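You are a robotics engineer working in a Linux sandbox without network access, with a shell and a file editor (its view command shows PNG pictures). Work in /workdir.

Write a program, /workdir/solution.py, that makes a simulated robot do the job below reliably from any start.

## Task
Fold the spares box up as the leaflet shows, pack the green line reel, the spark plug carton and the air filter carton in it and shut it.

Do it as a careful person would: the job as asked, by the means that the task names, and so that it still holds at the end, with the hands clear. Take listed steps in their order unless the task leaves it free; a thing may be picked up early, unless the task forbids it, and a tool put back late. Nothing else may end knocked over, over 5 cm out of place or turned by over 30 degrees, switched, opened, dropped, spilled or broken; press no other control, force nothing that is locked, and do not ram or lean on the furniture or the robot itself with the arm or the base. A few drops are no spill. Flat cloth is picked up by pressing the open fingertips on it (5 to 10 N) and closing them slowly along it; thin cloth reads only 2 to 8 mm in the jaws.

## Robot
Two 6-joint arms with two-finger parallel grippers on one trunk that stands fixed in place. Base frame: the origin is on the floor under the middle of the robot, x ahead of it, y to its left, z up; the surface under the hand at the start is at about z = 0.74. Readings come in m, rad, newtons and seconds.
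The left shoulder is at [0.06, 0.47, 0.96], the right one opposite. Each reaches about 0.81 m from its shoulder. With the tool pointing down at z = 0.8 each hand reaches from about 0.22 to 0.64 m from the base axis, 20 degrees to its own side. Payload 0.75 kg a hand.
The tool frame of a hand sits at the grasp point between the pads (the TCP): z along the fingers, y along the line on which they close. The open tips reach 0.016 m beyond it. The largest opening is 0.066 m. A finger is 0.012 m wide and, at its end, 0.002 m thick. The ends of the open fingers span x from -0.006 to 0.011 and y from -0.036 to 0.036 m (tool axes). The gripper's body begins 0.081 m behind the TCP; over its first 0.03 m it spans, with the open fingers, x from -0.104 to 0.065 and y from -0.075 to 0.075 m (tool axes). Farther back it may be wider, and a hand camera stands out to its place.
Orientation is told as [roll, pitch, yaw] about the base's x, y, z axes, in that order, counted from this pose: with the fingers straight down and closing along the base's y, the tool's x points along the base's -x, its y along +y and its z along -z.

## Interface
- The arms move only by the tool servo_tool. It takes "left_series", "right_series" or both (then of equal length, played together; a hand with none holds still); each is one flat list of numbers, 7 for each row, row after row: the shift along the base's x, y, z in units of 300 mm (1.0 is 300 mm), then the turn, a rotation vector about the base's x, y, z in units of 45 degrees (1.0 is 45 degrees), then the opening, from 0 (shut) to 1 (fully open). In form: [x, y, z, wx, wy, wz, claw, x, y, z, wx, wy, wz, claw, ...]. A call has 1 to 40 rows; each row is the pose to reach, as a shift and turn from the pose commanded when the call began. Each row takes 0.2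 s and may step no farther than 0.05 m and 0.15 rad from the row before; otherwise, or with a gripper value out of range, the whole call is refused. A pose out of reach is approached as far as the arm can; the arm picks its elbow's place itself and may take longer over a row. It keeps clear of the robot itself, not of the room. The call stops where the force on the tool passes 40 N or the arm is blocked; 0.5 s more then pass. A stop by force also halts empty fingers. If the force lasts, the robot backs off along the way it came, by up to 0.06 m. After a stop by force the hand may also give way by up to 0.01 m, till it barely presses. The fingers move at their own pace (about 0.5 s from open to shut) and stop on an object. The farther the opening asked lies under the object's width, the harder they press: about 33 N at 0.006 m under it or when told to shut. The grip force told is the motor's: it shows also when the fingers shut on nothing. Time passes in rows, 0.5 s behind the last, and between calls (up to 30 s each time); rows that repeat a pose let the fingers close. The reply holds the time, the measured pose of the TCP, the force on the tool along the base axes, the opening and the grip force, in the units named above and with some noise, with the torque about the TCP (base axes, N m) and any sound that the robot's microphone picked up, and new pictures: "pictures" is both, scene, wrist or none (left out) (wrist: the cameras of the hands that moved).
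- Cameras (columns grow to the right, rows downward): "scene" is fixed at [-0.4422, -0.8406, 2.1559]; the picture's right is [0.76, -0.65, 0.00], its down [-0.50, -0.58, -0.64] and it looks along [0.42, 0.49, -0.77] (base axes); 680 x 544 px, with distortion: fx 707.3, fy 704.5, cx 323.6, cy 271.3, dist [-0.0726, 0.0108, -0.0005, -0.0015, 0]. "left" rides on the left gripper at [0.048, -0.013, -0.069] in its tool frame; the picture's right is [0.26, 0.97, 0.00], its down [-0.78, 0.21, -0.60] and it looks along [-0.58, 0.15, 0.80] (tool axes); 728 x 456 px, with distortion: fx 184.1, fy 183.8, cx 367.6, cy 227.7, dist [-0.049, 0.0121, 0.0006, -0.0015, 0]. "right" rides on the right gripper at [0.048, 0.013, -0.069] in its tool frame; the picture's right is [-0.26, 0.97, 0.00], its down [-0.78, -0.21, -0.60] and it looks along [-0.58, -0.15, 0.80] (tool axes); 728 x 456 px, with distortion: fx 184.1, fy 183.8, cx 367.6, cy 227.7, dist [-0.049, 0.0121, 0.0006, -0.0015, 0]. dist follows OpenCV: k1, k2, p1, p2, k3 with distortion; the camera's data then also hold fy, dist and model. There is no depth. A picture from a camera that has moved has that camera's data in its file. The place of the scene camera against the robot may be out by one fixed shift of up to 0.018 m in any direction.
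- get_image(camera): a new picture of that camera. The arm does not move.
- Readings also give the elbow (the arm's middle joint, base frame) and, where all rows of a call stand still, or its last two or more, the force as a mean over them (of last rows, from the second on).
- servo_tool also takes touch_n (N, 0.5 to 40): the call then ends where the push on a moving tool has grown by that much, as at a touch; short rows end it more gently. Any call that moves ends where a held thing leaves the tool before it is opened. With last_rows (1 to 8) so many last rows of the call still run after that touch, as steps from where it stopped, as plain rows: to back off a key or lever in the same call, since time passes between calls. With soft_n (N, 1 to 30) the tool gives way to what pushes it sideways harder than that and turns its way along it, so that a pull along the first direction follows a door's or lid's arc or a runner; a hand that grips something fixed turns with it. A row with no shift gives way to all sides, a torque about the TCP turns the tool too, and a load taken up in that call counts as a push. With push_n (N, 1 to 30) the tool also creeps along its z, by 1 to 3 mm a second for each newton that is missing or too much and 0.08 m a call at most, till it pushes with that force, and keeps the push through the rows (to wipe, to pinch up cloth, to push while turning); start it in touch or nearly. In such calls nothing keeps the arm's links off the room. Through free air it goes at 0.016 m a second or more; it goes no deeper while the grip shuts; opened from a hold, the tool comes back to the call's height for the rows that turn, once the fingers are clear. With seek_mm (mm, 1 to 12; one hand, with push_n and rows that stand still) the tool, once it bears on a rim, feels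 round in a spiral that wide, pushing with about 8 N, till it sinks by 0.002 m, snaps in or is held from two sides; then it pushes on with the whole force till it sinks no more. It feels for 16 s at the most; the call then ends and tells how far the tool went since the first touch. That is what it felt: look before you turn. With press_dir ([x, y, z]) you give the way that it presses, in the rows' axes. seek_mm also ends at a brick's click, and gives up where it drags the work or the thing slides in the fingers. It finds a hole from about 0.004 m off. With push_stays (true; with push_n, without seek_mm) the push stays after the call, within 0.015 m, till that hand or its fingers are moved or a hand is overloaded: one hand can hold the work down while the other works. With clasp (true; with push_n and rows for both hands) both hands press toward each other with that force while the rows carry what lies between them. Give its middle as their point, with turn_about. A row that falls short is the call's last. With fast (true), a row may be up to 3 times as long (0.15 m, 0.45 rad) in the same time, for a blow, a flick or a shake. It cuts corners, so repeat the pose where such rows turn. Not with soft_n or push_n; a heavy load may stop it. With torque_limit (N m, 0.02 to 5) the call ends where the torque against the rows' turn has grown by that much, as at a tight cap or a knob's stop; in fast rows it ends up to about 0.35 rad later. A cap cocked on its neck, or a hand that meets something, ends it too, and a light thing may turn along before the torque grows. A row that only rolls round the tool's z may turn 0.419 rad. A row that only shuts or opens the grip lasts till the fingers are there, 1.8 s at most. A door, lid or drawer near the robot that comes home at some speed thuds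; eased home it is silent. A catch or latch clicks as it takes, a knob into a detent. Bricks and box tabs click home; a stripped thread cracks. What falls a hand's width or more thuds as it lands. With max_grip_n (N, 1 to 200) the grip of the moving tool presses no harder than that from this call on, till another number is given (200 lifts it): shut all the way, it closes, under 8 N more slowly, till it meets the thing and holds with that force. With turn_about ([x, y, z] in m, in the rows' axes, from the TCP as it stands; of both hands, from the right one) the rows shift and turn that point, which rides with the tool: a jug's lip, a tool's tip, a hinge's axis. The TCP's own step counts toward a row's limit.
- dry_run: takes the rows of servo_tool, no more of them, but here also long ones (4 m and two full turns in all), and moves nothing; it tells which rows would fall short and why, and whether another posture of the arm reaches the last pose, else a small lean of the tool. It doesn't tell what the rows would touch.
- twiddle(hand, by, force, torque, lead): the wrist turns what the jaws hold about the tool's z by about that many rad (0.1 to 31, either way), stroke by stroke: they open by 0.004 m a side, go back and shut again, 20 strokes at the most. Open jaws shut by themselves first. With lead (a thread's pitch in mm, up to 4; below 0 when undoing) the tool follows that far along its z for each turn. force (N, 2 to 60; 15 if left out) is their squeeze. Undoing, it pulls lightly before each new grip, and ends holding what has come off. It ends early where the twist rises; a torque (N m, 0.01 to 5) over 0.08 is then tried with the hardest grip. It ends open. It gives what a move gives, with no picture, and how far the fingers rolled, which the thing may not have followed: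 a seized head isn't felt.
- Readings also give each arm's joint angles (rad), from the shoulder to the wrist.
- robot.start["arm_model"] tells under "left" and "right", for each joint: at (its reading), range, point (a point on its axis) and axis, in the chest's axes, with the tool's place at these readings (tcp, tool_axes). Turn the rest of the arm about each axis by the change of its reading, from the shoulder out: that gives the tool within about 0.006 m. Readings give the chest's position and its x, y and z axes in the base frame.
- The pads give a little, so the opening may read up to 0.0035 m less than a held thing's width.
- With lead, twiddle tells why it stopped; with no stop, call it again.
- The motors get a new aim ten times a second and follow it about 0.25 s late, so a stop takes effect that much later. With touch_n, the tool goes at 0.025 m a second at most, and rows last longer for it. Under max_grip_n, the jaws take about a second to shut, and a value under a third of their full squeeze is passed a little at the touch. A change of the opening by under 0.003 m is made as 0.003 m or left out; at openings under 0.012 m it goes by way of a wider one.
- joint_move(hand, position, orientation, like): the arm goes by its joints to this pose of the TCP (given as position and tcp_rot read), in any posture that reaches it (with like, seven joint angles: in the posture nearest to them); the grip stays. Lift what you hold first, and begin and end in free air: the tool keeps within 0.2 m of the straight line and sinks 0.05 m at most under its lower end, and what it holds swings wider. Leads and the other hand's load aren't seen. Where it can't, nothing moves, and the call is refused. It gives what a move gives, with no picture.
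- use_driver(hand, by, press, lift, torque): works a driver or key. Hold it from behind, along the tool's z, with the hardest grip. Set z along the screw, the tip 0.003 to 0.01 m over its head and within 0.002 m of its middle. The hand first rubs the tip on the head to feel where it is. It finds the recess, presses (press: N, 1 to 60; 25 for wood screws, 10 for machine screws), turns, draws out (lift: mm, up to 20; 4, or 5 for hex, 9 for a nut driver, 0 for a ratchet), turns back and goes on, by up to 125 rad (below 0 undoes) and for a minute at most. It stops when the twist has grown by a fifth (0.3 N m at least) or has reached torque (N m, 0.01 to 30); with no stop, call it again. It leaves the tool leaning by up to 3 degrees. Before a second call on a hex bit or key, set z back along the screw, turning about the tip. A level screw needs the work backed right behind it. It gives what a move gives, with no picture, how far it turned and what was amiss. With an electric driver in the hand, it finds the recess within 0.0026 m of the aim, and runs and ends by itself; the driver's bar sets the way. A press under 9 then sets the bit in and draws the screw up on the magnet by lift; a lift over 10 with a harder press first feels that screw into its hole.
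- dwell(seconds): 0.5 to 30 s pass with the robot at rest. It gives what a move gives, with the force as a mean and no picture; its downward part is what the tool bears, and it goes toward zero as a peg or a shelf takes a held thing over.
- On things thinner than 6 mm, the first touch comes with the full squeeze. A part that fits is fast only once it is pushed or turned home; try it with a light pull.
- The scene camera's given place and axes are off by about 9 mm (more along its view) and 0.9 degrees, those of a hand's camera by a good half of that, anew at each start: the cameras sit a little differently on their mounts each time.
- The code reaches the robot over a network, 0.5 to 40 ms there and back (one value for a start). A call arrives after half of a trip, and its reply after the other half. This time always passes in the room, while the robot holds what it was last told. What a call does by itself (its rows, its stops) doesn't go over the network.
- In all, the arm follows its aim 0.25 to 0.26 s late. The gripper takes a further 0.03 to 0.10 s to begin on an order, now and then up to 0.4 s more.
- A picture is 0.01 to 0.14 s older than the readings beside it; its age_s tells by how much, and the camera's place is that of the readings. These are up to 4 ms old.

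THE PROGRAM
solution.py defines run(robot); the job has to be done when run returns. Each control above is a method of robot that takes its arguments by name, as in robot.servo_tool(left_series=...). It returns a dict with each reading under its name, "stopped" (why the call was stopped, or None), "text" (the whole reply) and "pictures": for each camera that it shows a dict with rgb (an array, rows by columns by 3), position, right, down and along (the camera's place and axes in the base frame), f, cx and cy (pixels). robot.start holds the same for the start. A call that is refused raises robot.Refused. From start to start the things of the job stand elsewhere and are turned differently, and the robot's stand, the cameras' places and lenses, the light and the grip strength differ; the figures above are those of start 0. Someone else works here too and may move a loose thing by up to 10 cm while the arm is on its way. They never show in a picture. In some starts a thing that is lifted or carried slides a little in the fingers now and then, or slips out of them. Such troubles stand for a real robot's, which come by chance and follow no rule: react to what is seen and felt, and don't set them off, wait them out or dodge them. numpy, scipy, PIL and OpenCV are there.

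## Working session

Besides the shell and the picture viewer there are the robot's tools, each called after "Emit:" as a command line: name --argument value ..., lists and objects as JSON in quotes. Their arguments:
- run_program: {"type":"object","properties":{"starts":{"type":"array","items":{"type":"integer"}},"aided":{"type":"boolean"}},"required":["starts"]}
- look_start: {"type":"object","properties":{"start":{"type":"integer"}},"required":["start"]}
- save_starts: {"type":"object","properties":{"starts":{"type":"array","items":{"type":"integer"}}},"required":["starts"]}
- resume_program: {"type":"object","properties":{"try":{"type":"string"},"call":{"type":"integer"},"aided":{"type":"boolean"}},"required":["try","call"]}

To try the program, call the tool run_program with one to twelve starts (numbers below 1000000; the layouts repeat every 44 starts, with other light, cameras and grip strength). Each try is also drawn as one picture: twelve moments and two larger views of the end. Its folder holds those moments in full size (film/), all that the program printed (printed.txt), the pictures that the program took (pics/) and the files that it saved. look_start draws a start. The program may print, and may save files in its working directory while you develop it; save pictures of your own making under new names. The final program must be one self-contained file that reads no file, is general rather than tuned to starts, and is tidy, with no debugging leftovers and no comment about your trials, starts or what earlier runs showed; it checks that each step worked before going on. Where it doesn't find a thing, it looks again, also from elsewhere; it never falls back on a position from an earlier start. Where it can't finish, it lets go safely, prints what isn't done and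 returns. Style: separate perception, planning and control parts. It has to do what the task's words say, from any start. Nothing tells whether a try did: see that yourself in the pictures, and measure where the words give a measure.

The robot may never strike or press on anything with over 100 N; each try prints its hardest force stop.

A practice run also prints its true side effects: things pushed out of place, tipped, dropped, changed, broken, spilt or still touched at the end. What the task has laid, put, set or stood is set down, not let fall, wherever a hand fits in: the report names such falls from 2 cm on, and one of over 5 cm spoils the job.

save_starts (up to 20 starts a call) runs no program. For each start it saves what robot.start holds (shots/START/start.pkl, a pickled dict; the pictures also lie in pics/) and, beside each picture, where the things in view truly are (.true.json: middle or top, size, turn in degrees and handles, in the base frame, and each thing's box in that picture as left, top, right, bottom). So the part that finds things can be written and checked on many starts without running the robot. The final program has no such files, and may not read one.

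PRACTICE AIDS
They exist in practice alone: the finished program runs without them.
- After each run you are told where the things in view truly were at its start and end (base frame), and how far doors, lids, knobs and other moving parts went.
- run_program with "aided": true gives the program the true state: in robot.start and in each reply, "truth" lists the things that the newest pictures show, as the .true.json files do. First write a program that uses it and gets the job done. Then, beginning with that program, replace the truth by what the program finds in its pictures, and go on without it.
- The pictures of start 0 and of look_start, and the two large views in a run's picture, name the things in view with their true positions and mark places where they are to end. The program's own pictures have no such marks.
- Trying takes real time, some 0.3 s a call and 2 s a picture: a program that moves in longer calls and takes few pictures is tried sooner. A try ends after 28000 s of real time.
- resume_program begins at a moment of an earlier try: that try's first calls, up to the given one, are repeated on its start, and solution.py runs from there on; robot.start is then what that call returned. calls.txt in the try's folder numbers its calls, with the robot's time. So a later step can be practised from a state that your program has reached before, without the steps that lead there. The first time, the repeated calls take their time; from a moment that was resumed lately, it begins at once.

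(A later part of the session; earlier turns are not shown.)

Emit:
run_program --starts '[49,95,100,103,62,77]' --aided true

```text
start 49: the program ran to its end; ended at 1117 s after 657 calls; force stops 0; side effects: none; picture: runs/095_start49/film.png
truly, at the start (base frame, m): spares box middle [0.389, -0.159, 0.741], turned 167.0 degrees; green line reel middle [0.266, 0.209, 0.749], turned -76.0 degrees; spares box inside top [0.388, -0.16, 0.743], turned 167.0 degrees; spark plug carton middle [0.403, 0.194, 0.749], turned -94.0 degrees; air filter carton middle [0.469, 0.131, 0.748], turned -106.0 degrees; spares box right side middle [0.287, -0.136, 0.741], turned to 0.0 degrees (shut 90.0, open 0.0); spares box right back ear middle [0.267, -0.227, 0.741], turned to 0.0 degrees (shut 90.0, open 0.0); spares box back wall middle [0.368, -0.251, 0.741], turned to -0.0 degrees (shut 90.0, open 0.0); spares box right front ear middle [0.308, -0.042, 0.741], turned to -0.0 degrees (shut 90.0, open 0.0); spares box front wall middle [0.409, -0.067, 0.741], turned to -0.0 degrees (shut 90.0, open 0.0); spares box wall top middle [0.415, -0.042, 0.741], turned to -0.0 degrees (shut 90.0, open 0.0); spares box inner wall middle [0.421, -0.017, 0.741], turned to 0.0 degrees (shut 90.0, open 0.0); spares box right lid wing middle [0.256, -0.32, 0.741], turned to 0.0 degrees (shut 90.0, open 0.0); spares box left side middle [0.49, -0.182, 0.741], turned to 0.0 degrees (shut 90.0, open 0.0); spares box lid middle [0.349, -0.338, 0.741], turned to -0.0 degrees (shut 90.0, open 0.0); spares box left back ear middle [0.47, -0.273, 0.741], turned to 0.0 degrees (shut 90.0, open 0.0)
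truly, at the end (base frame, m): spares box middle [0.358, 0.013, 0.741], turned -170.0 degrees; spares box inside top [0.358, 0.012, 0.743], turned -170.0 degrees; spares box wall top middle [0.346, 0.081, 0.787], turned to 88.5 degrees (shut 90.0, open 0.0); spares box front wall middle [0.346, 0.084, 0.764], turned to 89.4 degrees (shut 90.0, open 0.0); spares box inner wall middle [0.347, 0.077, 0.765], turned to 90.6 degrees (shut 90.0, open 0.0); spares box lid flap middle [0.348, 0.073, 0.762], turned to 84.2 degrees (shut 90.0, open 0.0); spares box right front ear middle [0.295, 0.072, 0.763], turned to 89.6 degrees (shut 90.0, open 0.0); spares box back wall middle [0.37, -0.058, 0.764], turned to 87.4 degrees (shut 90.0, open 0.0); spares box lid middle [0.359, 0.006, 0.783], turned to 95.4 degrees (shut 90.0, open 0.0); spares box left side middle [0.438, 0.027, 0.764], turned to 91.6 degrees (shut 90.0, open 0.0); spares box right lid wing middle [0.284, -0.005, 0.766], turned to 94.7 degrees (shut 90.0, open 0.0); spares box right side middle [0.278, 0.0, 0.764], turned to 91.3 degrees (shut 90.0, open 0.0); spares box leaflet middle [0.646, -0.173, 0.873], turned -97.0 degrees; orange t-shirt middle [0.534, -0.572, 0.777], its own corners (two of the hem, then the upper outer ends) [[0.462, -0.571, 0.741], [0.533, -0.558, 0.742], [0.586, -0.661, 0.741], [0.485, -0.498, 0.742]], the middle of its top edge [0.623, -0.583, 0.745], 18% lying open
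truly, parts that move: spares box right side turns from 90 (shut) to 0 (open) degrees: 0 at the start, 0 to 147.5 on the way, 91.3 at the end; spares box right back ear turns from 90 (shut) to 0 (open) degrees: 0 at the start, -31.3 to 161 on the way, 89.9 at the end; spares box back wall turns from 90 (shut) to 0 (open) degrees: -0 at the start, -0.6 to 90.7 on the way, 87.4 at the end; spares box right front ear turns from 90 (shut) to 0 (open) degrees: -0 at the start, -31.3 to 149.1 on the way, 89.6 at the end; spares box front wall turns from 90 (shut) to 0 (open) degrees: -0 at the start, -0 to 90.7 on the way, 89.4 at the end; spares box wall top turns from 90 (shut) to 0 (open) degrees: -0 at the start, -14 to 90.6 on the way, 88.5 at the end; spares box inner wall turns from 90 (shut) to 0 (open) degrees: 0 at the start, 0 to 121.1 on the way, 90.6 at the end; spares box right lid wing turns from 90 (shut) to 0 (open) degrees: 0 at the start, 0 to 163.7 on the way, 94.7 at the end
10 finding the bo@0 7s 0.389 -0.159 -13 
14 GREMLIN spare 62 227
40 GREMLIN spare 98 267
86 making room fo@10 94s 0.389 -0.159 -13 
103 drag to 0.390 -0.060 0 err [  4. -11.  -2.]
135 far side@86 77s 0.395 -0.075 -3 FS=83 FBE=-6 FFE=-6
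175 near side@135 73s 0.389 -0.068 -3 NS=85 NBE=-13 NFE=-13
194 drag to 0.345 0.010 6 err [ 13. -12.  -3.]
215 far front ear@175 64s 0.361 -0.006 2 FFE=86
236 near front ear@215 44s 0.362 -0.003 2 NFE=86
273 TROUBLE ding the front 0 the front wall is not pinched double fold:1979>roll_front:2062
273 front@236 71s 0.365 -0.004 1 NS=92 NFE=96 front=75 top=4 FS=92 inner=119 FFE=96
313 heard click, click
323 front@280 63s 0.366 -0.001 0 NS=89 NFE=90 front=89 top=90 FS=89 inner=90 FFE=90
344 far back ear@323 44s 0.366 -0.002 0 FBE=92
365 near back ear@344 44s 0.367 -0.006 1 NBE=94
396 far wing@365 60s 0.369 -0.007 0 FW=97
411 drag to 0.345 0.030 12 err [ 8. -6. -5.]
439 near wing@396 76s 0.356 0.023 7 NW=96
469 flap@439 51s 0.356 0.020 8 flap=62
495 back@469 61s 0.357 0.019 8 back=46 lid=28
521 green line ree@495 31s 0.357 0.019 8 
547 spark plug car@521 34s 0.357 0.018 8 
573 air filter car@547 38s 0.357 0.019 8 
594 TROUBLE utting the box 0 the flap does not go in 
594 shutting the b@573 45s 0.357 0.022 8 back=88 lid=48
622 TROUBLE utting the box 1 the flap does not go in 
622 shutting the b@600 45s 0.358 0.023 9 NBE=91 back=90 lid=77 flap=100
657 shutting the b@628 60s 0.358 0.013 10 back=87 lid=95 flap=84
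657 END t=1116 pics=121

start 95: the program ran to its end; ended at 966 s after 567 calls; force stops 0; side effects: none; picture: runs/095_start95/film.png
truly, at the start (base frame, m): spares box middle [0.444, -0.122, 0.741], turned 170.0 degrees; green line reel middle [0.314, 0.158, 0.749], turned -105.0 degrees; spares box inside top [0.444, -0.123, 0.743], turned 170.0 degrees; spark plug carton middle [0.458, 0.102, 0.749], turned -89.0 degrees; air filter carton middle [0.518, 0.154, 0.748], turned -110.0 degrees; spares box right side middle [0.341, -0.104, 0.741], turned to 0.0 degrees (shut 90.0, open 0.0); spares box right front ear middle [0.358, -0.009, 0.741], turned to -0.0 degrees (shut 90.0, open 0.0); spares box right back ear middle [0.325, -0.196, 0.741], turned to 0.0 degrees (shut 90.0, open 0.0); spares box front wall middle [0.46, -0.029, 0.741], turned to -0.0 degrees (shut 90.0, open 0.0); spares box back wall middle [0.428, -0.215, 0.741], turned to -0.0 degrees (shut 90.0, open 0.0); spares box wall top middle [0.464, -0.003, 0.741], turned to -0.0 degrees (shut 90.0, open 0.0); spares box right lid wing middle [0.319, -0.289, 0.741], turned to 0.0 degrees (shut 90.0, open 0.0); spares box inner wall middle [0.469, 0.022, 0.741], turned to 0.0 degrees (shut 90.0, open 0.0); spares box lid middle [0.412, -0.302, 0.741], turned to -0.0 degrees (shut 90.0, open 0.0); spares box left side middle [0.546, -0.14, 0.741], turned to 0.0 degrees (shut 90.0, open 0.0); spares box left front ear middle [0.563, -0.044, 0.741], turned to -0.0 degrees (shut 90.0, open 0.0)
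truly, at the end (base frame, m): spares box inside top [0.339, 0.015, 0.743], turned -173.0 degrees; spares box wall top middle [0.331, 0.085, 0.787], turned to 85.5 degrees (shut 90.0, open 0.0); spares box front wall middle [0.331, 0.088, 0.764], turned to 89.4 degrees (shut 90.0, open 0.0); spares box inner wall middle [0.332, 0.081, 0.765], turned to 93.6 degrees (shut 90.0, open 0.0); spares box lid flap middle [0.332, 0.077, 0.763], turned to 84.6 degrees (shut 90.0, open 0.0); spares box right front ear middle [0.279, 0.079, 0.764], turned to 89.6 degrees (shut 90.0, open 0.0); spares box back wall middle [0.348, -0.055, 0.764], turned to 87.5 degrees (shut 90.0, open 0.0); spares box lid middle [0.34, 0.01, 0.784], turned to 95.0 degrees (shut 90.0, open 0.0); spares box left side middle [0.419, 0.027, 0.764], turned to 91.6 degrees (shut 90.0, open 0.0); spares box right lid wing middle [0.265, 0.003, 0.767], turned to 95.1 degrees (shut 90.0, open 0.0); spares box right side middle [0.258, 0.008, 0.764], turned to 90.2 degrees (shut 90.0, open 0.0); spares box leaflet middle [0.729, -0.195, 0.873], turned -75.0 degrees
truly, parts that move: spares box right side turns from 90 (shut) to 0 (open) degrees: 0 at the start, 0 to 145.1 on the way, 90.2 at the end; spares box right front ear turns from 90 (shut) to 0 (open) degrees: -0 at the start, -25 to 153.4 on the way, 89.6 at the end; spares box right back ear turns from 90 (shut) to 0 (open) degrees: 0 at the start, -25 to 161.4 on the way, 90.9 at the end; spares box front wall turns from 90 (shut) to 0 (open) degrees: -0 at the start, -0 to 90.7 on the way, 89.4 at the end; spares box back wall turns from 90 (shut) to 0 (open) degrees: -0 at the start, -0.1 to 90.7 on the way, 87.5 at the end; spares box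 wall top turns from 90 (shut) to 0 (open) degrees: -0 at the start, -0.1 to 86.8 on the way, 85.5 at the end; spares box right lid wing turns from 90 (shut) to 0 (open) degrees: 0 at the start, 0 to 163.7 on the way, 95.1 at the end; spares box inner wall turns from 90 (shut) to 0 (open) degrees: 0 at the start, 0 to 121.6 on the way, 93.6 at the end
10 finding the bo@0 7s 0.444 -0.122 -10 
36 GREMLIN spare 85 60
85 making room fo@10 99s 0.444 -0.122 -10 
101 drag to 0.390 -0.060 0 err [ 7. -3. -2.]
133 far side@85 76s 0.401 -0.064 -2 FFE=-4 FS=83 FBE=-4
165 near side@133 60s 0.399 -0.062 -2 NFE=-10 NS=84 NBE=-10
183 drag to 0.345 0.010 6 err [ 4.  0. -2.]
205 far front ear@165 63s 0.353 0.011 3 FFE=86
205 GREMLIN box 75 94
207 TROUBLE near front ear 0 the box has moved fold:1976>arrive:2317>arrive:1717
207 near front ear@205 7s 0.353 0.011 3 
239 near front ear@213 49s 0.354 0.016 2 NFE=88
284 heard click, click
297 front@239 101s 0.343 0.021 4 inner=93 top=86 NS=89 front=89 FFE=90 FS=89
318 far back ear@297 45s 0.344 0.018 4 FS=92 FBE=93
339 near back ear@318 45s 0.343 0.013 5 NBE=94
370 far wing@339 59s 0.344 0.015 4 FW=98
401 near wing@370 61s 0.339 0.019 5 NW=96
430 flap@401 50s 0.339 0.016 5 flap=71
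457 back@430 61s 0.340 0.016 6 back=46 lid=29
481 green line ree@457 30s 0.340 0.016 6 
485 GREMLIN spare 35 28
511 spark plug car@481 36s 0.340 0.016 6 
537 air filter car@511 34s 0.340 0.016 6 
567 shutting the b@537 64s 0.339 0.017 7 NBE=91 back=88 lid=95 flap=85
567 END t=965 pics=110

start 100: the program ran to its end; ended at 965 s after 570 calls; force stops 0; side effects: none; picture: runs/095_start100/film.png
truly, at the start (base frame, m): spares box middle [0.405, -0.184, 0.741], turned -173.0 degrees; green line reel middle [0.308, 0.109, 0.749], turned -103.0 degrees; spares box inside top [0.405, -0.185, 0.743], turned -173.0 degrees; spark plug carton middle [0.404, 0.135, 0.749], turned -94.0 degrees; air filter carton middle [0.462, 0.08, 0.748], turned -77.0 degrees; spares box right front ear middle [0.289, -0.101, 0.741], turned to -0.0 degrees (shut 90.0, open 0.0); spares box right side middle [0.302, -0.197, 0.741], turned to 0.0 degrees (shut 90.0, open 0.0); spares box front wall middle [0.393, -0.09, 0.741], turned to -0.0 degrees (shut 90.0, open 0.0); spares box wall top middle [0.39, -0.064, 0.741], turned to -0.0 degrees (shut 90.0, open 0.0); spares box inner wall middle [0.386, -0.039, 0.741], turned to 0.0 degrees (shut 90.0, open 0.0); spares box right back ear middle [0.314, -0.29, 0.741], turned to 0.0 degrees (shut 90.0, open 0.0); spares box back wall middle [0.417, -0.277, 0.741], turned to -0.0 degrees (shut 90.0, open 0.0); spares box left front ear middle [0.496, -0.074, 0.741], turned to -0.0 degrees (shut 90.0, open 0.0); spares box left side middle [0.508, -0.17, 0.741], turned to 0.0 degrees (shut 90.0, open 0.0); spares box left back ear middle [0.52, -0.263, 0.741], turned to 0.0 degrees (shut 90.0, open 0.0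); spares box right lid wing middle [0.336, -0.38, 0.741], turned to 0.0 degrees (shut 90.0, open 0.0)
truly, at the end (base frame, m): spares box middle [0.351, 0.008, 0.741], turned -170.0 degrees; spares box inside top [0.351, 0.006, 0.743], turned -170.0 degrees; spares box wall top middle [0.34, 0.075, 0.787], turned to 89.6 degrees (shut 90.0, open 0.0); spares box front wall middle [0.339, 0.079, 0.764], turned to 89.4 degrees (shut 90.0, open 0.0); spares box inner wall middle [0.34, 0.072, 0.764], turned to 89.5 degrees (shut 90.0, open 0.0); spares box lid flap middle [0.341, 0.067, 0.762], turned to 84.2 degrees (shut 90.0, open 0.0); spares box right front ear middle [0.288, 0.067, 0.764], turned to 89.6 degrees (shut 90.0, open 0.0); spares box back wall middle [0.363, -0.064, 0.764], turned to 87.4 degrees (shut 90.0, open 0.0); spares box lid middle [0.352, 0.001, 0.783], turned to 95.4 degrees (shut 90.0, open 0.0); spares box left side middle [0.431, 0.021, 0.764], turned to 91.6 degrees (shut 90.0, open 0.0); spares box right lid wing middle [0.277, -0.01, 0.766], turned to 95.5 degrees (shut 90.0, open 0.0); spares box right side middle [0.271, -0.006, 0.764], turned to 90.5 degrees (shut 90.0, open 0.0); spares box leaflet middle [0.643, -0.177, 0.873], turned -85.0 degrees
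truly, parts that move: spares box right front ear turns from 90 (shut) to 0 (open) degrees: -0 at the start, -28.3 to 150.3 on the way, 89.6 at the end; spares box right side turns from 90 (shut) to 0 (open) degrees: 0 at the start, 0 to 146.8 on the way, 90.5 at the end; spares box front wall turns from 90 (shut) to 0 (open) degrees: -0 at the start, -0 to 90.6 on the way, 89.4 at the end; spares box wall top turns from 90 (shut) to 0 (open) degrees: -0 at the start, -0.1 to 91.3 on the way, 89.6 at the end; spares box inner wall turns from 90 (shut) to 0 (open) degrees: 0 at the start, 0 to 120.9 on the way, 89.5 at the end; spares box right back ear turns from 90 (shut) to 0 (open) degrees: 0 at the start, -28.3 to 160.5 on the way, 89.9 at the end; spares box back wall turns from 90 (shut) to 0 (open) degrees: -0 at the start, -0.4 to 90.7 on the way, 87.4 at the end; spares box left front ear turns from 90 (shut) to 0 (open) degrees: -0 at the start, -17.2 to 148.3 on the way, 89.6 at the end
10 finding the bo@0 7s 0.405 -0.184 7 
18 MOVED en line reel 52
20 MOVED en line reel 16
24 GREMLIN spare 66 104
28 GREMLIN spare 32 66
32 TROUBLE om for the box 0 the green line reel keeps moving park:1907>carry:1849
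32 making room fo@10 24s 0.405 -0.184 7 
104 making room fo@38 80s 0.405 -0.184 7 
121 drag to 0.365 -0.100 14 err [ 8. -9. -1.]
153 far side@104 79s 0.375 -0.107 13 FS=82 FFE=-3 FBE=-3
183 near side@153 60s 0.374 -0.106 13 NS=85 NFE=-12 NBE=-12
201 drag to 0.345 0.010 6 err [  3. -13.   1.]
223 far front ear@183 63s 0.352 0.004 7 FFE=86
244 near front ear@223 43s 0.353 0.010 7 NFE=87
288 heard click, click
302 front@244 101s 0.352 0.011 7 NS=90 NFE=90 front=89 top=91 inner=88 FS=90 FFE=90
324 far back ear@302 46s 0.353 0.009 7 FBE=92
345 near back ear@324 45s 0.354 0.003 8 NBE=94
373 far wing@345 58s 0.356 0.004 7 FW=97
403 near wing@373 60s 0.351 0.009 8 NW=96
433 flap@403 52s 0.350 0.008 8 flap=66
460 back@433 61s 0.351 0.006 9 back=47 lid=30
486 green line ree@460 33s 0.351 0.006 9 
512 spark plug car@486 34s 0.351 0.006 9 
539 air filter car@512 44s 0.351 0.006 9 
570 shutting the b@539 64s 0.351 0.008 10 NBE=90 back=87 lid=95 flap=84
570 END t=965 pics=112

start 103: the program ran to its end; ended at 1047 s after 631 calls; force stops 0; side effects: none; picture: runs/095_start103/film.png
truly, at the start (base frame, m): spares box middle [0.491, -0.14, 0.741], turned 176.0 degrees; green line reel middle [0.364, 0.173, 0.749], turned -78.0 degrees; spares box inside top [0.491, -0.142, 0.743], turned 176.0 degrees; spark plug carton middle [0.501, 0.159, 0.749], turned -108.0 degrees; air filter carton middle [0.567, 0.151, 0.748], turned -106.0 degrees; spares box right side middle [0.387, -0.133, 0.741], turned to 0.0 degrees (shut 90.0, open 0.0); spares box right back ear middle [0.382, -0.227, 0.741], turned to 0.0 degrees (shut 90.0, open 0.0); spares box right front ear middle [0.393, -0.037, 0.741], turned to -0.0 degrees (shut 90.0, open 0.0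); spares box inner wall middle [0.5, 0.005, 0.741], turned to 0.0 degrees (shut 90.0, open 0.0); spares box wall top middle [0.499, -0.02, 0.741], turned to -0.0 degrees (shut 90.0, open 0.0); spares box front wall middle [0.497, -0.046, 0.741], turned to -0.0 degrees (shut 90.0, open 0.0); spares box back wall middle [0.485, -0.234, 0.741], turned to -0.0 degrees (shut 90.0, open 0.0); spares box right lid wing middle [0.386, -0.32, 0.741], turned to 0.0 degrees (shut 90.0, open 0.0); spares box lid middle [0.48, -0.323, 0.741], turned to -0.0 degrees (shut 90.0, open 0.0); spares box left front ear middle [0.601, -0.05, 0.741], turned to -0.0 degrees (shut 90.0, open 0.0); spares box left side middle [0.595, -0.146, 0.741], turned to 0.0 degrees (shut 90.0, open 0.0)
truly, at the end (base frame, m): spares box inside top [0.389, 0.013, 0.743], turned -178.0 degrees; spares box wall top middle [0.387, 0.083, 0.787], turned to 88.2 degrees (shut 90.0, open 0.0); spares box front wall middle [0.387, 0.087, 0.764], turned to 89.4 degrees (shut 90.0, open 0.0); spares box inner wall middle [0.387, 0.079, 0.765], turned to 90.9 degrees (shut 90.0, open 0.0); spares box lid flap middle [0.387, 0.075, 0.762], turned to 84.2 degrees (shut 90.0, open 0.0); spares box back wall middle [0.391, -0.058, 0.764], turned to 87.4 degrees (shut 90.0, open 0.0); spares box lid middle [0.389, 0.008, 0.783], turned to 95.4 degrees (shut 90.0, open 0.0); spares box left side middle [0.47, 0.017, 0.764], turned to 91.6 degrees (shut 90.0, open 0.0); spares box right side middle [0.308, 0.012, 0.764], turned to 91.4 degrees (shut 90.0, open 0.0); spares box right lid wing middle [0.314, 0.007, 0.766], turned to 96.1 degrees (shut 90.0, open 0.0); spares box leaflet middle [0.752, -0.131, 0.873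], turned -79.0 degrees
truly, parts that move: spares box right side turns from 90 (shut) to 0 (open) degrees: 0 at the start, 0 to 146.6 on the way, 91.4 at the end; spares box right back ear turns from 90 (shut) to 0 (open) degrees: 0 at the start, -27.9 to 160.9 on the way, 89.7 at the end; spares box right front ear turns from 90 (shut) to 0 (open) degrees: -0 at the start, -27.9 to 151.2 on the way, 89.6 at the end; spares box inner wall turns from 90 (shut) to 0 (open) degrees: 0 at the start, 0 to 122 on the way, 90.9 at the end; spares box wall top turns from 90 (shut) to 0 (open) degrees: -0 at the start, -0.1 to 89.9 on the way, 88.2 at the end; spares box front wall turns from 90 (shut) to 0 (open) degrees: -0 at the start, -0 to 90.6 on the way, 89.4 at the end; spares box back wall turns from 90 (shut) to 0 (open) degrees: -0 at the start, -0.6 to 90.7 on the way, 87.4 at the end; spares box right lid wing turns from 90 (shut) to 0 (open) degrees: 0 at the start, 0 to 164.9 on the way, 96.1 at the end
10 finding the bo@0 7s 0.491 -0.140 -4 
14 GREMLIN spare 98 247
18 GREMLIN spare 74 217
86 making room fo@10 103s 0.491 -0.140 -4 
103 drag to 0.420 -0.080 -2 err [ 6. -5. -0.]
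135 far side@86 78s 0.420 -0.083 -3 FS=82
153 drag to 0.425 0.040 8 err [  4. -12.  -1.]
185 near side@135 81s 0.422 0.027 7 NFE=-12 NS=85 NBE=-12
205 far front ear@185 42s 0.422 0.028 7 FFE=86
227 near front ear@205 44s 0.422 0.031 8 NFE=87
227 GREMLIN box 60 243
229 TROUBLE ding the front 0 the box has moved fold:1976>arrive:2317>arrive:1717
229 front@227 7s 0.422 0.031 8 
286 heard click, click
298 front@235 103s 0.422 0.030 7 NS=89 inner=90 top=89 front=89 FS=89 FFE=90
316 drag to 0.400 -0.080 8 err [3. 5. 0.]
336 far back ear@298 66s 0.400 -0.079 8 FBE=92
358 near back ear@336 47s 0.400 -0.083 9 NBE=94
377 drag to 0.410 0.060 2 err [ -0. -12.   1.]
408 far wing@358 82s 0.408 0.047 2 FW=96
438 near wing@408 61s 0.405 0.049 3 NW=96
469 flap@438 52s 0.397 0.055 5 flap=60
485 drag to 0.390 0.010 0 err [2. 5. 1.]
485 GREMLIN box 40 183
487 TROUBLE lding the back 0 the box has moved fold:1976>arrive:2317>arrive:1717
487 back@469 23s 0.389 0.016 2 
521 back@491 62s 0.389 0.012 2 back=46 lid=32
547 green line ree@521 33s 0.389 0.012 2 
575 spark plug car@547 35s 0.389 0.012 2 
601 air filter car@575 36s 0.388 0.013 2 
631 shutting the b@601 59s 0.389 0.015 2 NBE=90 back=87 lid=95 flap=84
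631 END t=1046 pics=125

start 62: the program ran to its end; ended at 1006 s after 584 calls; force stops 0; side effects: none; picture: runs/095_start62/film.png
truly, at the start (base frame, m): spares box middle [0.384, -0.143, 0.741], turned -170.0 degrees; green line reel middle [0.294, 0.163, 0.749], turned -107.0 degrees; spares box inside top [0.384, -0.145, 0.743], turned -170.0 degrees; spark plug carton middle [0.356, 0.169, 0.749], turned -99.0 degrees; air filter carton middle [0.479, 0.143, 0.748], turned -77.0 degrees; spares box right side middle [0.282, -0.162, 0.741], turned to 0.0 degrees (shut 90.0, open 0.0); spares box right back ear middle [0.299, -0.254, 0.741], turned to 0.0 degrees (shut 90.0, open 0.0); spares box right front ear middle [0.264, -0.067, 0.741], turned to -0.0 degrees (shut 90.0, open 0.0); spares box back wall middle [0.401, -0.236, 0.741], turned to -0.0 degrees (shut 90.0, open 0.0); spares box front wall middle [0.367, -0.05, 0.741], turned to -0.0 degrees (shut 90.0, open 0.0); spares box wall top middle [0.362, -0.025, 0.741], turned to -0.0 degrees (shut 90.0, open 0.0); spares box inner wall middle [0.358, 0.0, 0.741], turned to 0.0 degrees (shut 90.0, open 0.0); spares box left side middle [0.487, -0.124, 0.741], turned to 0.0 degrees (shut 90.0, open 0.0); spares box right lid wing middle [0.325, -0.343, 0.741], turned to 0.0 degrees (shut 90.0, open 0.0); spares box left back ear middle [0.503, -0.217, 0.741], turned to 0.0 degrees (shut 90.0, open 0.0); spares box lid middle [0.417, -0.324, 0.741], turned to -0.0 degrees (shut 90.0, open 0.0)
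truly, at the end (base frame, m): spares box middle [0.356, 0.01, 0.741], turned -172.0 degrees; spares box inside top [0.356, 0.009, 0.743], turned -172.0 degrees; spares box wall top middle [0.347, 0.078, 0.787], turned to 88.8 degrees (shut 90.0, open 0.0); spares box front wall middle [0.346, 0.081, 0.764], turned to 89.4 degrees (shut 90.0, open 0.0); spares box inner wall middle [0.347, 0.074, 0.764], turned to 90.4 degrees (shut 90.0, open 0.0); spares box lid flap middle [0.348, 0.07, 0.762], turned to 84.1 degrees (shut 90.0, open 0.0); spares box right front ear middle [0.295, 0.071, 0.764], turned to 89.6 degrees (shut 90.0, open 0.0); spares box back wall middle [0.366, -0.062, 0.764], turned to 87.5 degrees (shut 90.0, open 0.0); spares box lid middle [0.357, 0.003, 0.783], turned to 95.4 degrees (shut 90.0, open 0.0); spares box left side middle [0.436, 0.021, 0.764], turned to 91.6 degrees (shut 90.0, open 0.0); spares box right lid wing middle [0.282, -0.005, 0.766], turned to 96.3 degrees (shut 90.0, open 0.0); spares box right side middle [0.276, -0.001, 0.764], turned to 90.6 degrees (shut 90.0, open 0.0); spares box leaflet middle [0.645, -0.197, 0.873], turned -85.0 degrees; orange t-shirt middle [0.534, -0.572, 0.777], its own corners (two of the hem, then the upper outer ends) [[0.463, -0.571, 0.741], [0.533, -0.558, 0.742], [0.586, -0.661, 0.741], [0.485, -0.497, 0.742]], the middle of its top edge [0.623, -0.583, 0.745], 18% lying open
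truly, parts that move: spares box right side turns from 90 (shut) to 0 (open) degrees: 0 at the start, 0 to 146.2 on the way, 90.6 at the end; spares box right back ear turns from 90 (shut) to 0 (open) degrees: 0 at the start, -27.9 to 161.2 on the way, 89.9 at the end; spares box right front ear turns from 90 (shut) to 0 (open) degrees: -0 at the start, -27.9 to 151 on the way, 89.6 at the end; spares box back wall turns from 90 (shut) to 0 (open) degrees: -0 at the start, -0.1 to 90.7 on the way, 87.5 at the end; spares box front wall turns from 90 (shut) to 0 (open) degrees: -0 at the start, -0 to 90.7 on the way, 89.4 at the end; spares box wall top turns from 90 (shut) to 0 (open) degrees: -0 at the start, -0.1 to 91.1 on the way, 88.8 at the end; spares box inner wall turns from 90 (shut) to 0 (open) degrees: 0 at the start, 0 to 121.4 on the way, 90.4 at the end; spares box left side turns from 90 (shut) to 0 (open) degrees: 0 at the start, 0 to 146.8 on the way, 91.6 at the end
10 finding the bo@0 6s 0.384 -0.143 10 
14 GREMLIN spare 77 280
39 GREMLIN spare 90 111
89 making room fo@10 105s 0.384 -0.143 10 
105 drag to 0.375 -0.090 8 err [ 3. -4.  1.]
105 GREMLIN box 79 175
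107 TROUBLE g the far side 0 the box has moved fold:1976>arrive:2317>arrive:1717
107 far side@89 22s 0.381 -0.091 9 
118 GREMLIN box 70 152
120 TROUBLE g the far side 1 the box has moved fold:1976>arrive:2317>arrive:1717
120 far side@113 9s 0.381 -0.091 9 
163 far side@126 63s 0.382 -0.090 8 FFE=-11 FS=85 FBE=-11
195 near side@163 61s 0.381 -0.089 8 NS=84 NBE=-10 NFE=-10
213 drag to 0.345 0.010 6 err [ 6. -8.  0.]
234 far front ear@195 63s 0.354 0.009 7 FFE=86
256 near front ear@234 45s 0.358 0.014 7 NFE=87
303 heard click, click
317 front@256 103s 0.357 0.017 6 inner=89 top=90 NS=90 front=89 FFE=90 FS=90
339 far back ear@317 46s 0.358 0.017 6 FBE=93
361 near back ear@339 46s 0.357 0.012 7 NBE=94
391 far wing@361 60s 0.358 0.012 7 FW=98
420 near wing@391 60s 0.357 0.011 7 NW=97
451 flap@420 52s 0.357 0.009 8 flap=60
478 back@451 61s 0.357 0.008 8 back=46 lid=30
504 green line ree@478 32s 0.357 0.008 8 
528 spark plug car@504 33s 0.357 0.008 8 
554 air filter car@528 43s 0.357 0.008 8 
584 shutting the b@554 64s 0.356 0.010 8 NBE=90 back=88 lid=95 flap=84
584 END t=1005 pics=116

start 77: the program ran to its end; ended at 1060 s after 608 calls; force stops 0; side effects: none; picture: runs/095_start77/film.png
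truly, at the start (base frame, m): spares box middle [0.393, -0.284, 0.741], turned 14.0 degrees; green line reel middle [0.267, 0.036, 0.749], turned -74.0 degrees; spares box inside top [0.393, -0.282, 0.743], turned 14.0 degrees; spark plug carton middle [0.351, 0.077, 0.749], turned -78.0 degrees; air filter carton middle [0.489, 0.052, 0.748], turned -112.0 degrees; spares box front wall middle [0.417, -0.375, 0.741], turned to -0.0 degrees (shut 90.0, open 0.0); spares box wall top middle [0.423, -0.4, 0.741], turned to -0.0 degrees (shut 90.0, open 0.0); spares box inner wall middle [0.429, -0.425, 0.741], turned to 0.0 degrees (shut 90.0, open 0.0); spares box left front ear middle [0.317, -0.404, 0.741], turned to -0.0 degrees (shut 90.0, open 0.0); spares box left side middle [0.292, -0.31, 0.741], turned to 0.0 degrees (shut 90.0, open 0.0); spares box right front ear middle [0.518, -0.352, 0.741], turned to -0.0 degrees (shut 90.0, open 0.0); spares box right side middle [0.494, -0.258, 0.741], turned to -0.0 degrees (shut 90.0, open 0.0); spares box back wall middle [0.37, -0.193, 0.741], turned to -0.0 degrees (shut 90.0, open 0.0); spares box lid flap middle [0.326, -0.025, 0.741], turned to 0.0 degrees (shut 90.0, open 0.0); spares box leaflet middle [0.657, -0.268, 0.873], turned -93.0 degrees; spares box left back ear middle [0.269, -0.219, 0.741], turned to 0.0 degrees (shut 90.0, open 0.0)
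truly, at the end (base frame, m): spares box middle [0.368, -0.034, 0.741], turned -4.0 degrees; spares box inside top [0.369, -0.032, 0.743], turned -4.0 degrees; spares box wall top middle [0.364, -0.102, 0.787], turned to 90.5 degrees (shut 90.0, open 0.0); spares box front wall middle [0.364, -0.105, 0.764], turned to 89.4 degrees (shut 90.0, open 0.0); spares box inner wall middle [0.364, -0.098, 0.764], turned to 88.6 degrees (shut 90.0, open 0.0); spares box lid flap middle [0.365, -0.094, 0.762], turned to 84.3 degrees (shut 90.0, open 0.0); spares box back wall middle [0.373, 0.039, 0.764], turned to 87.5 degrees (shut 90.0, open 0.0); spares box lid middle [0.369, -0.027, 0.783], turned to 95.3 degrees (shut 90.0, open 0.0); spares box right side middle [0.449, -0.039, 0.764], turned to 91.6 degrees (shut 90.0, open 0.0); spares box left side middle [0.288, -0.029, 0.764], turned to 91.3 degrees (shut 90.0, open 0.0); spares box left lid wing middle [0.293, -0.024, 0.766], turned to 94.8 degrees (shut 90.0, open 0.0); spares box leaflet middle [0.657, -0.268, 0.873], turned -93.0 degrees
truly, parts that move: spares box front wall turns from 90 (shut) to 0 (open) degrees: -0 at the start, -0 to 90.7 on the way, 89.4 at the end; spares box wall top turns from 90 (shut) to 0 (open) degrees: -0 at the start, -0.1 to 92.3 on the way, 90.5 at the end; spares box inner wall turns from 90 (shut) to 0 (open) degrees: 0 at the start, 0 to 121.2 on the way, 88.6 at the end; spares box left front ear turns from 90 (shut) to 0 (open) degrees: -0 at the start, -16.1 to 148.8 on the way, 89.6 at the end; spares box left side turns from 90 (shut) to 0 (open) degrees: 0 at the start, 0 to 141.8 on the way, 91.3 at the end; spares box right front ear turns from 90 (shut) to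 0 (open) degrees: -0 at the start, -19 to 148.8 on the way, 89.6 at the end; spares box right side turns from 90 (shut) to 0 (open) degrees: -0 at the start, -0 to 142.9 on the way, 91.6 at the end; spares box back wall turns from 90 (shut) to 0 (open) degrees: -0 at the start, -0.6 to 90.7 on the way, 87.5 at the end
10 MIRROR
21 finding the bo@0 21s 0.393 0.284 -14 
92 making room fo@21 129s 0.393 0.284 -14 
92 GREMLIN box 36 204
117 drag to 0.405 -0.020 -12 err [ 0. 44. -1.]
159 far side@92 103s 0.408 0.024 -13 FBE=-5 FS=83 FFE=-5
191 near side@159 62s 0.408 0.025 -13 NS=82
208 drag to 0.345 0.010 6 err [ 27.   6. -10.]
230 far front ear@191 65s 0.375 0.016 -4 FFE=86
251 near front ear@230 44s 0.377 0.020 -4 NFE=86
299 heard click, click
310 front@251 100s 0.375 0.019 -4 FS=90 FFE=90 front=89 NS=90 NFE=90 inner=88 top=91
331 far back ear@310 44s 0.377 0.016 -4 FBE=92
353 near back ear@331 44s 0.378 0.013 -4 NBE=93
384 far wing@353 59s 0.383 0.015 -7 FW=97
398 drag to 0.345 0.030 12 err [ 23.   0. -10.]
429 near wing@384 77s 0.371 0.029 2 NW=95
429 GREMLIN box 37 293
431 TROUBLE lding the flap 0 the box has moved fold:1976>arrive:2317>arrive:1717
431 flap@429 8s 0.371 0.029 2 
471 flap@437 52s 0.367 0.033 4 flap=61
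498 back@471 60s 0.367 0.030 3 back=46 lid=29
523 green line ree@498 34s 0.367 0.030 3 
551 spark plug car@523 38s 0.367 0.030 3 
579 air filter car@551 40s 0.367 0.030 3 
608 shutting the b@579 59s 0.368 0.034 4 back=88 lid=95 flap=84
608 END t=1059 pics=119
```

```bash
cd /workdir && ls && cp -r p p_095 && wc -l p/*.py
```

```text
__pycache__
build.sh
dev
e1.py
e2.py
e3.py
e4.py
ed.py
film.py
inbox.py
lg.sh
lib.py
mk.sh
p
p_076
p_080
p_085
p_087
p_088
p_093
peeks.py
pics
plib.py
rect.py
runs
shots
show.py
solution.py
src
start0
summ.py
t1.py
t10.py
t11.py
t12.py
t13.py
t14.py
t15.py
t16.py
t17.py
t18.py
t19.py
t2.py
t20.py
t21.py
t22.py
t3.py
t30.py
t31.py
t32.py
t33.py
t34.py
t35.py
t4.py
t40.py
t41.py
t42.py
t43.py
t44.py
t45.py
t46.py
t47.py
t48.py
t49.py
t5.py
t50.py
t51.py
t52.py
t53.py
t6.py
t7.py
t8.py
t9.py
tools.py
tri.py
v
x
   293 p/1_models.py
   526 p/2_perception.py
   599 p/3_planning.py
   301 p/4_control.py
   439 p/5_job.py
  2158 total
```

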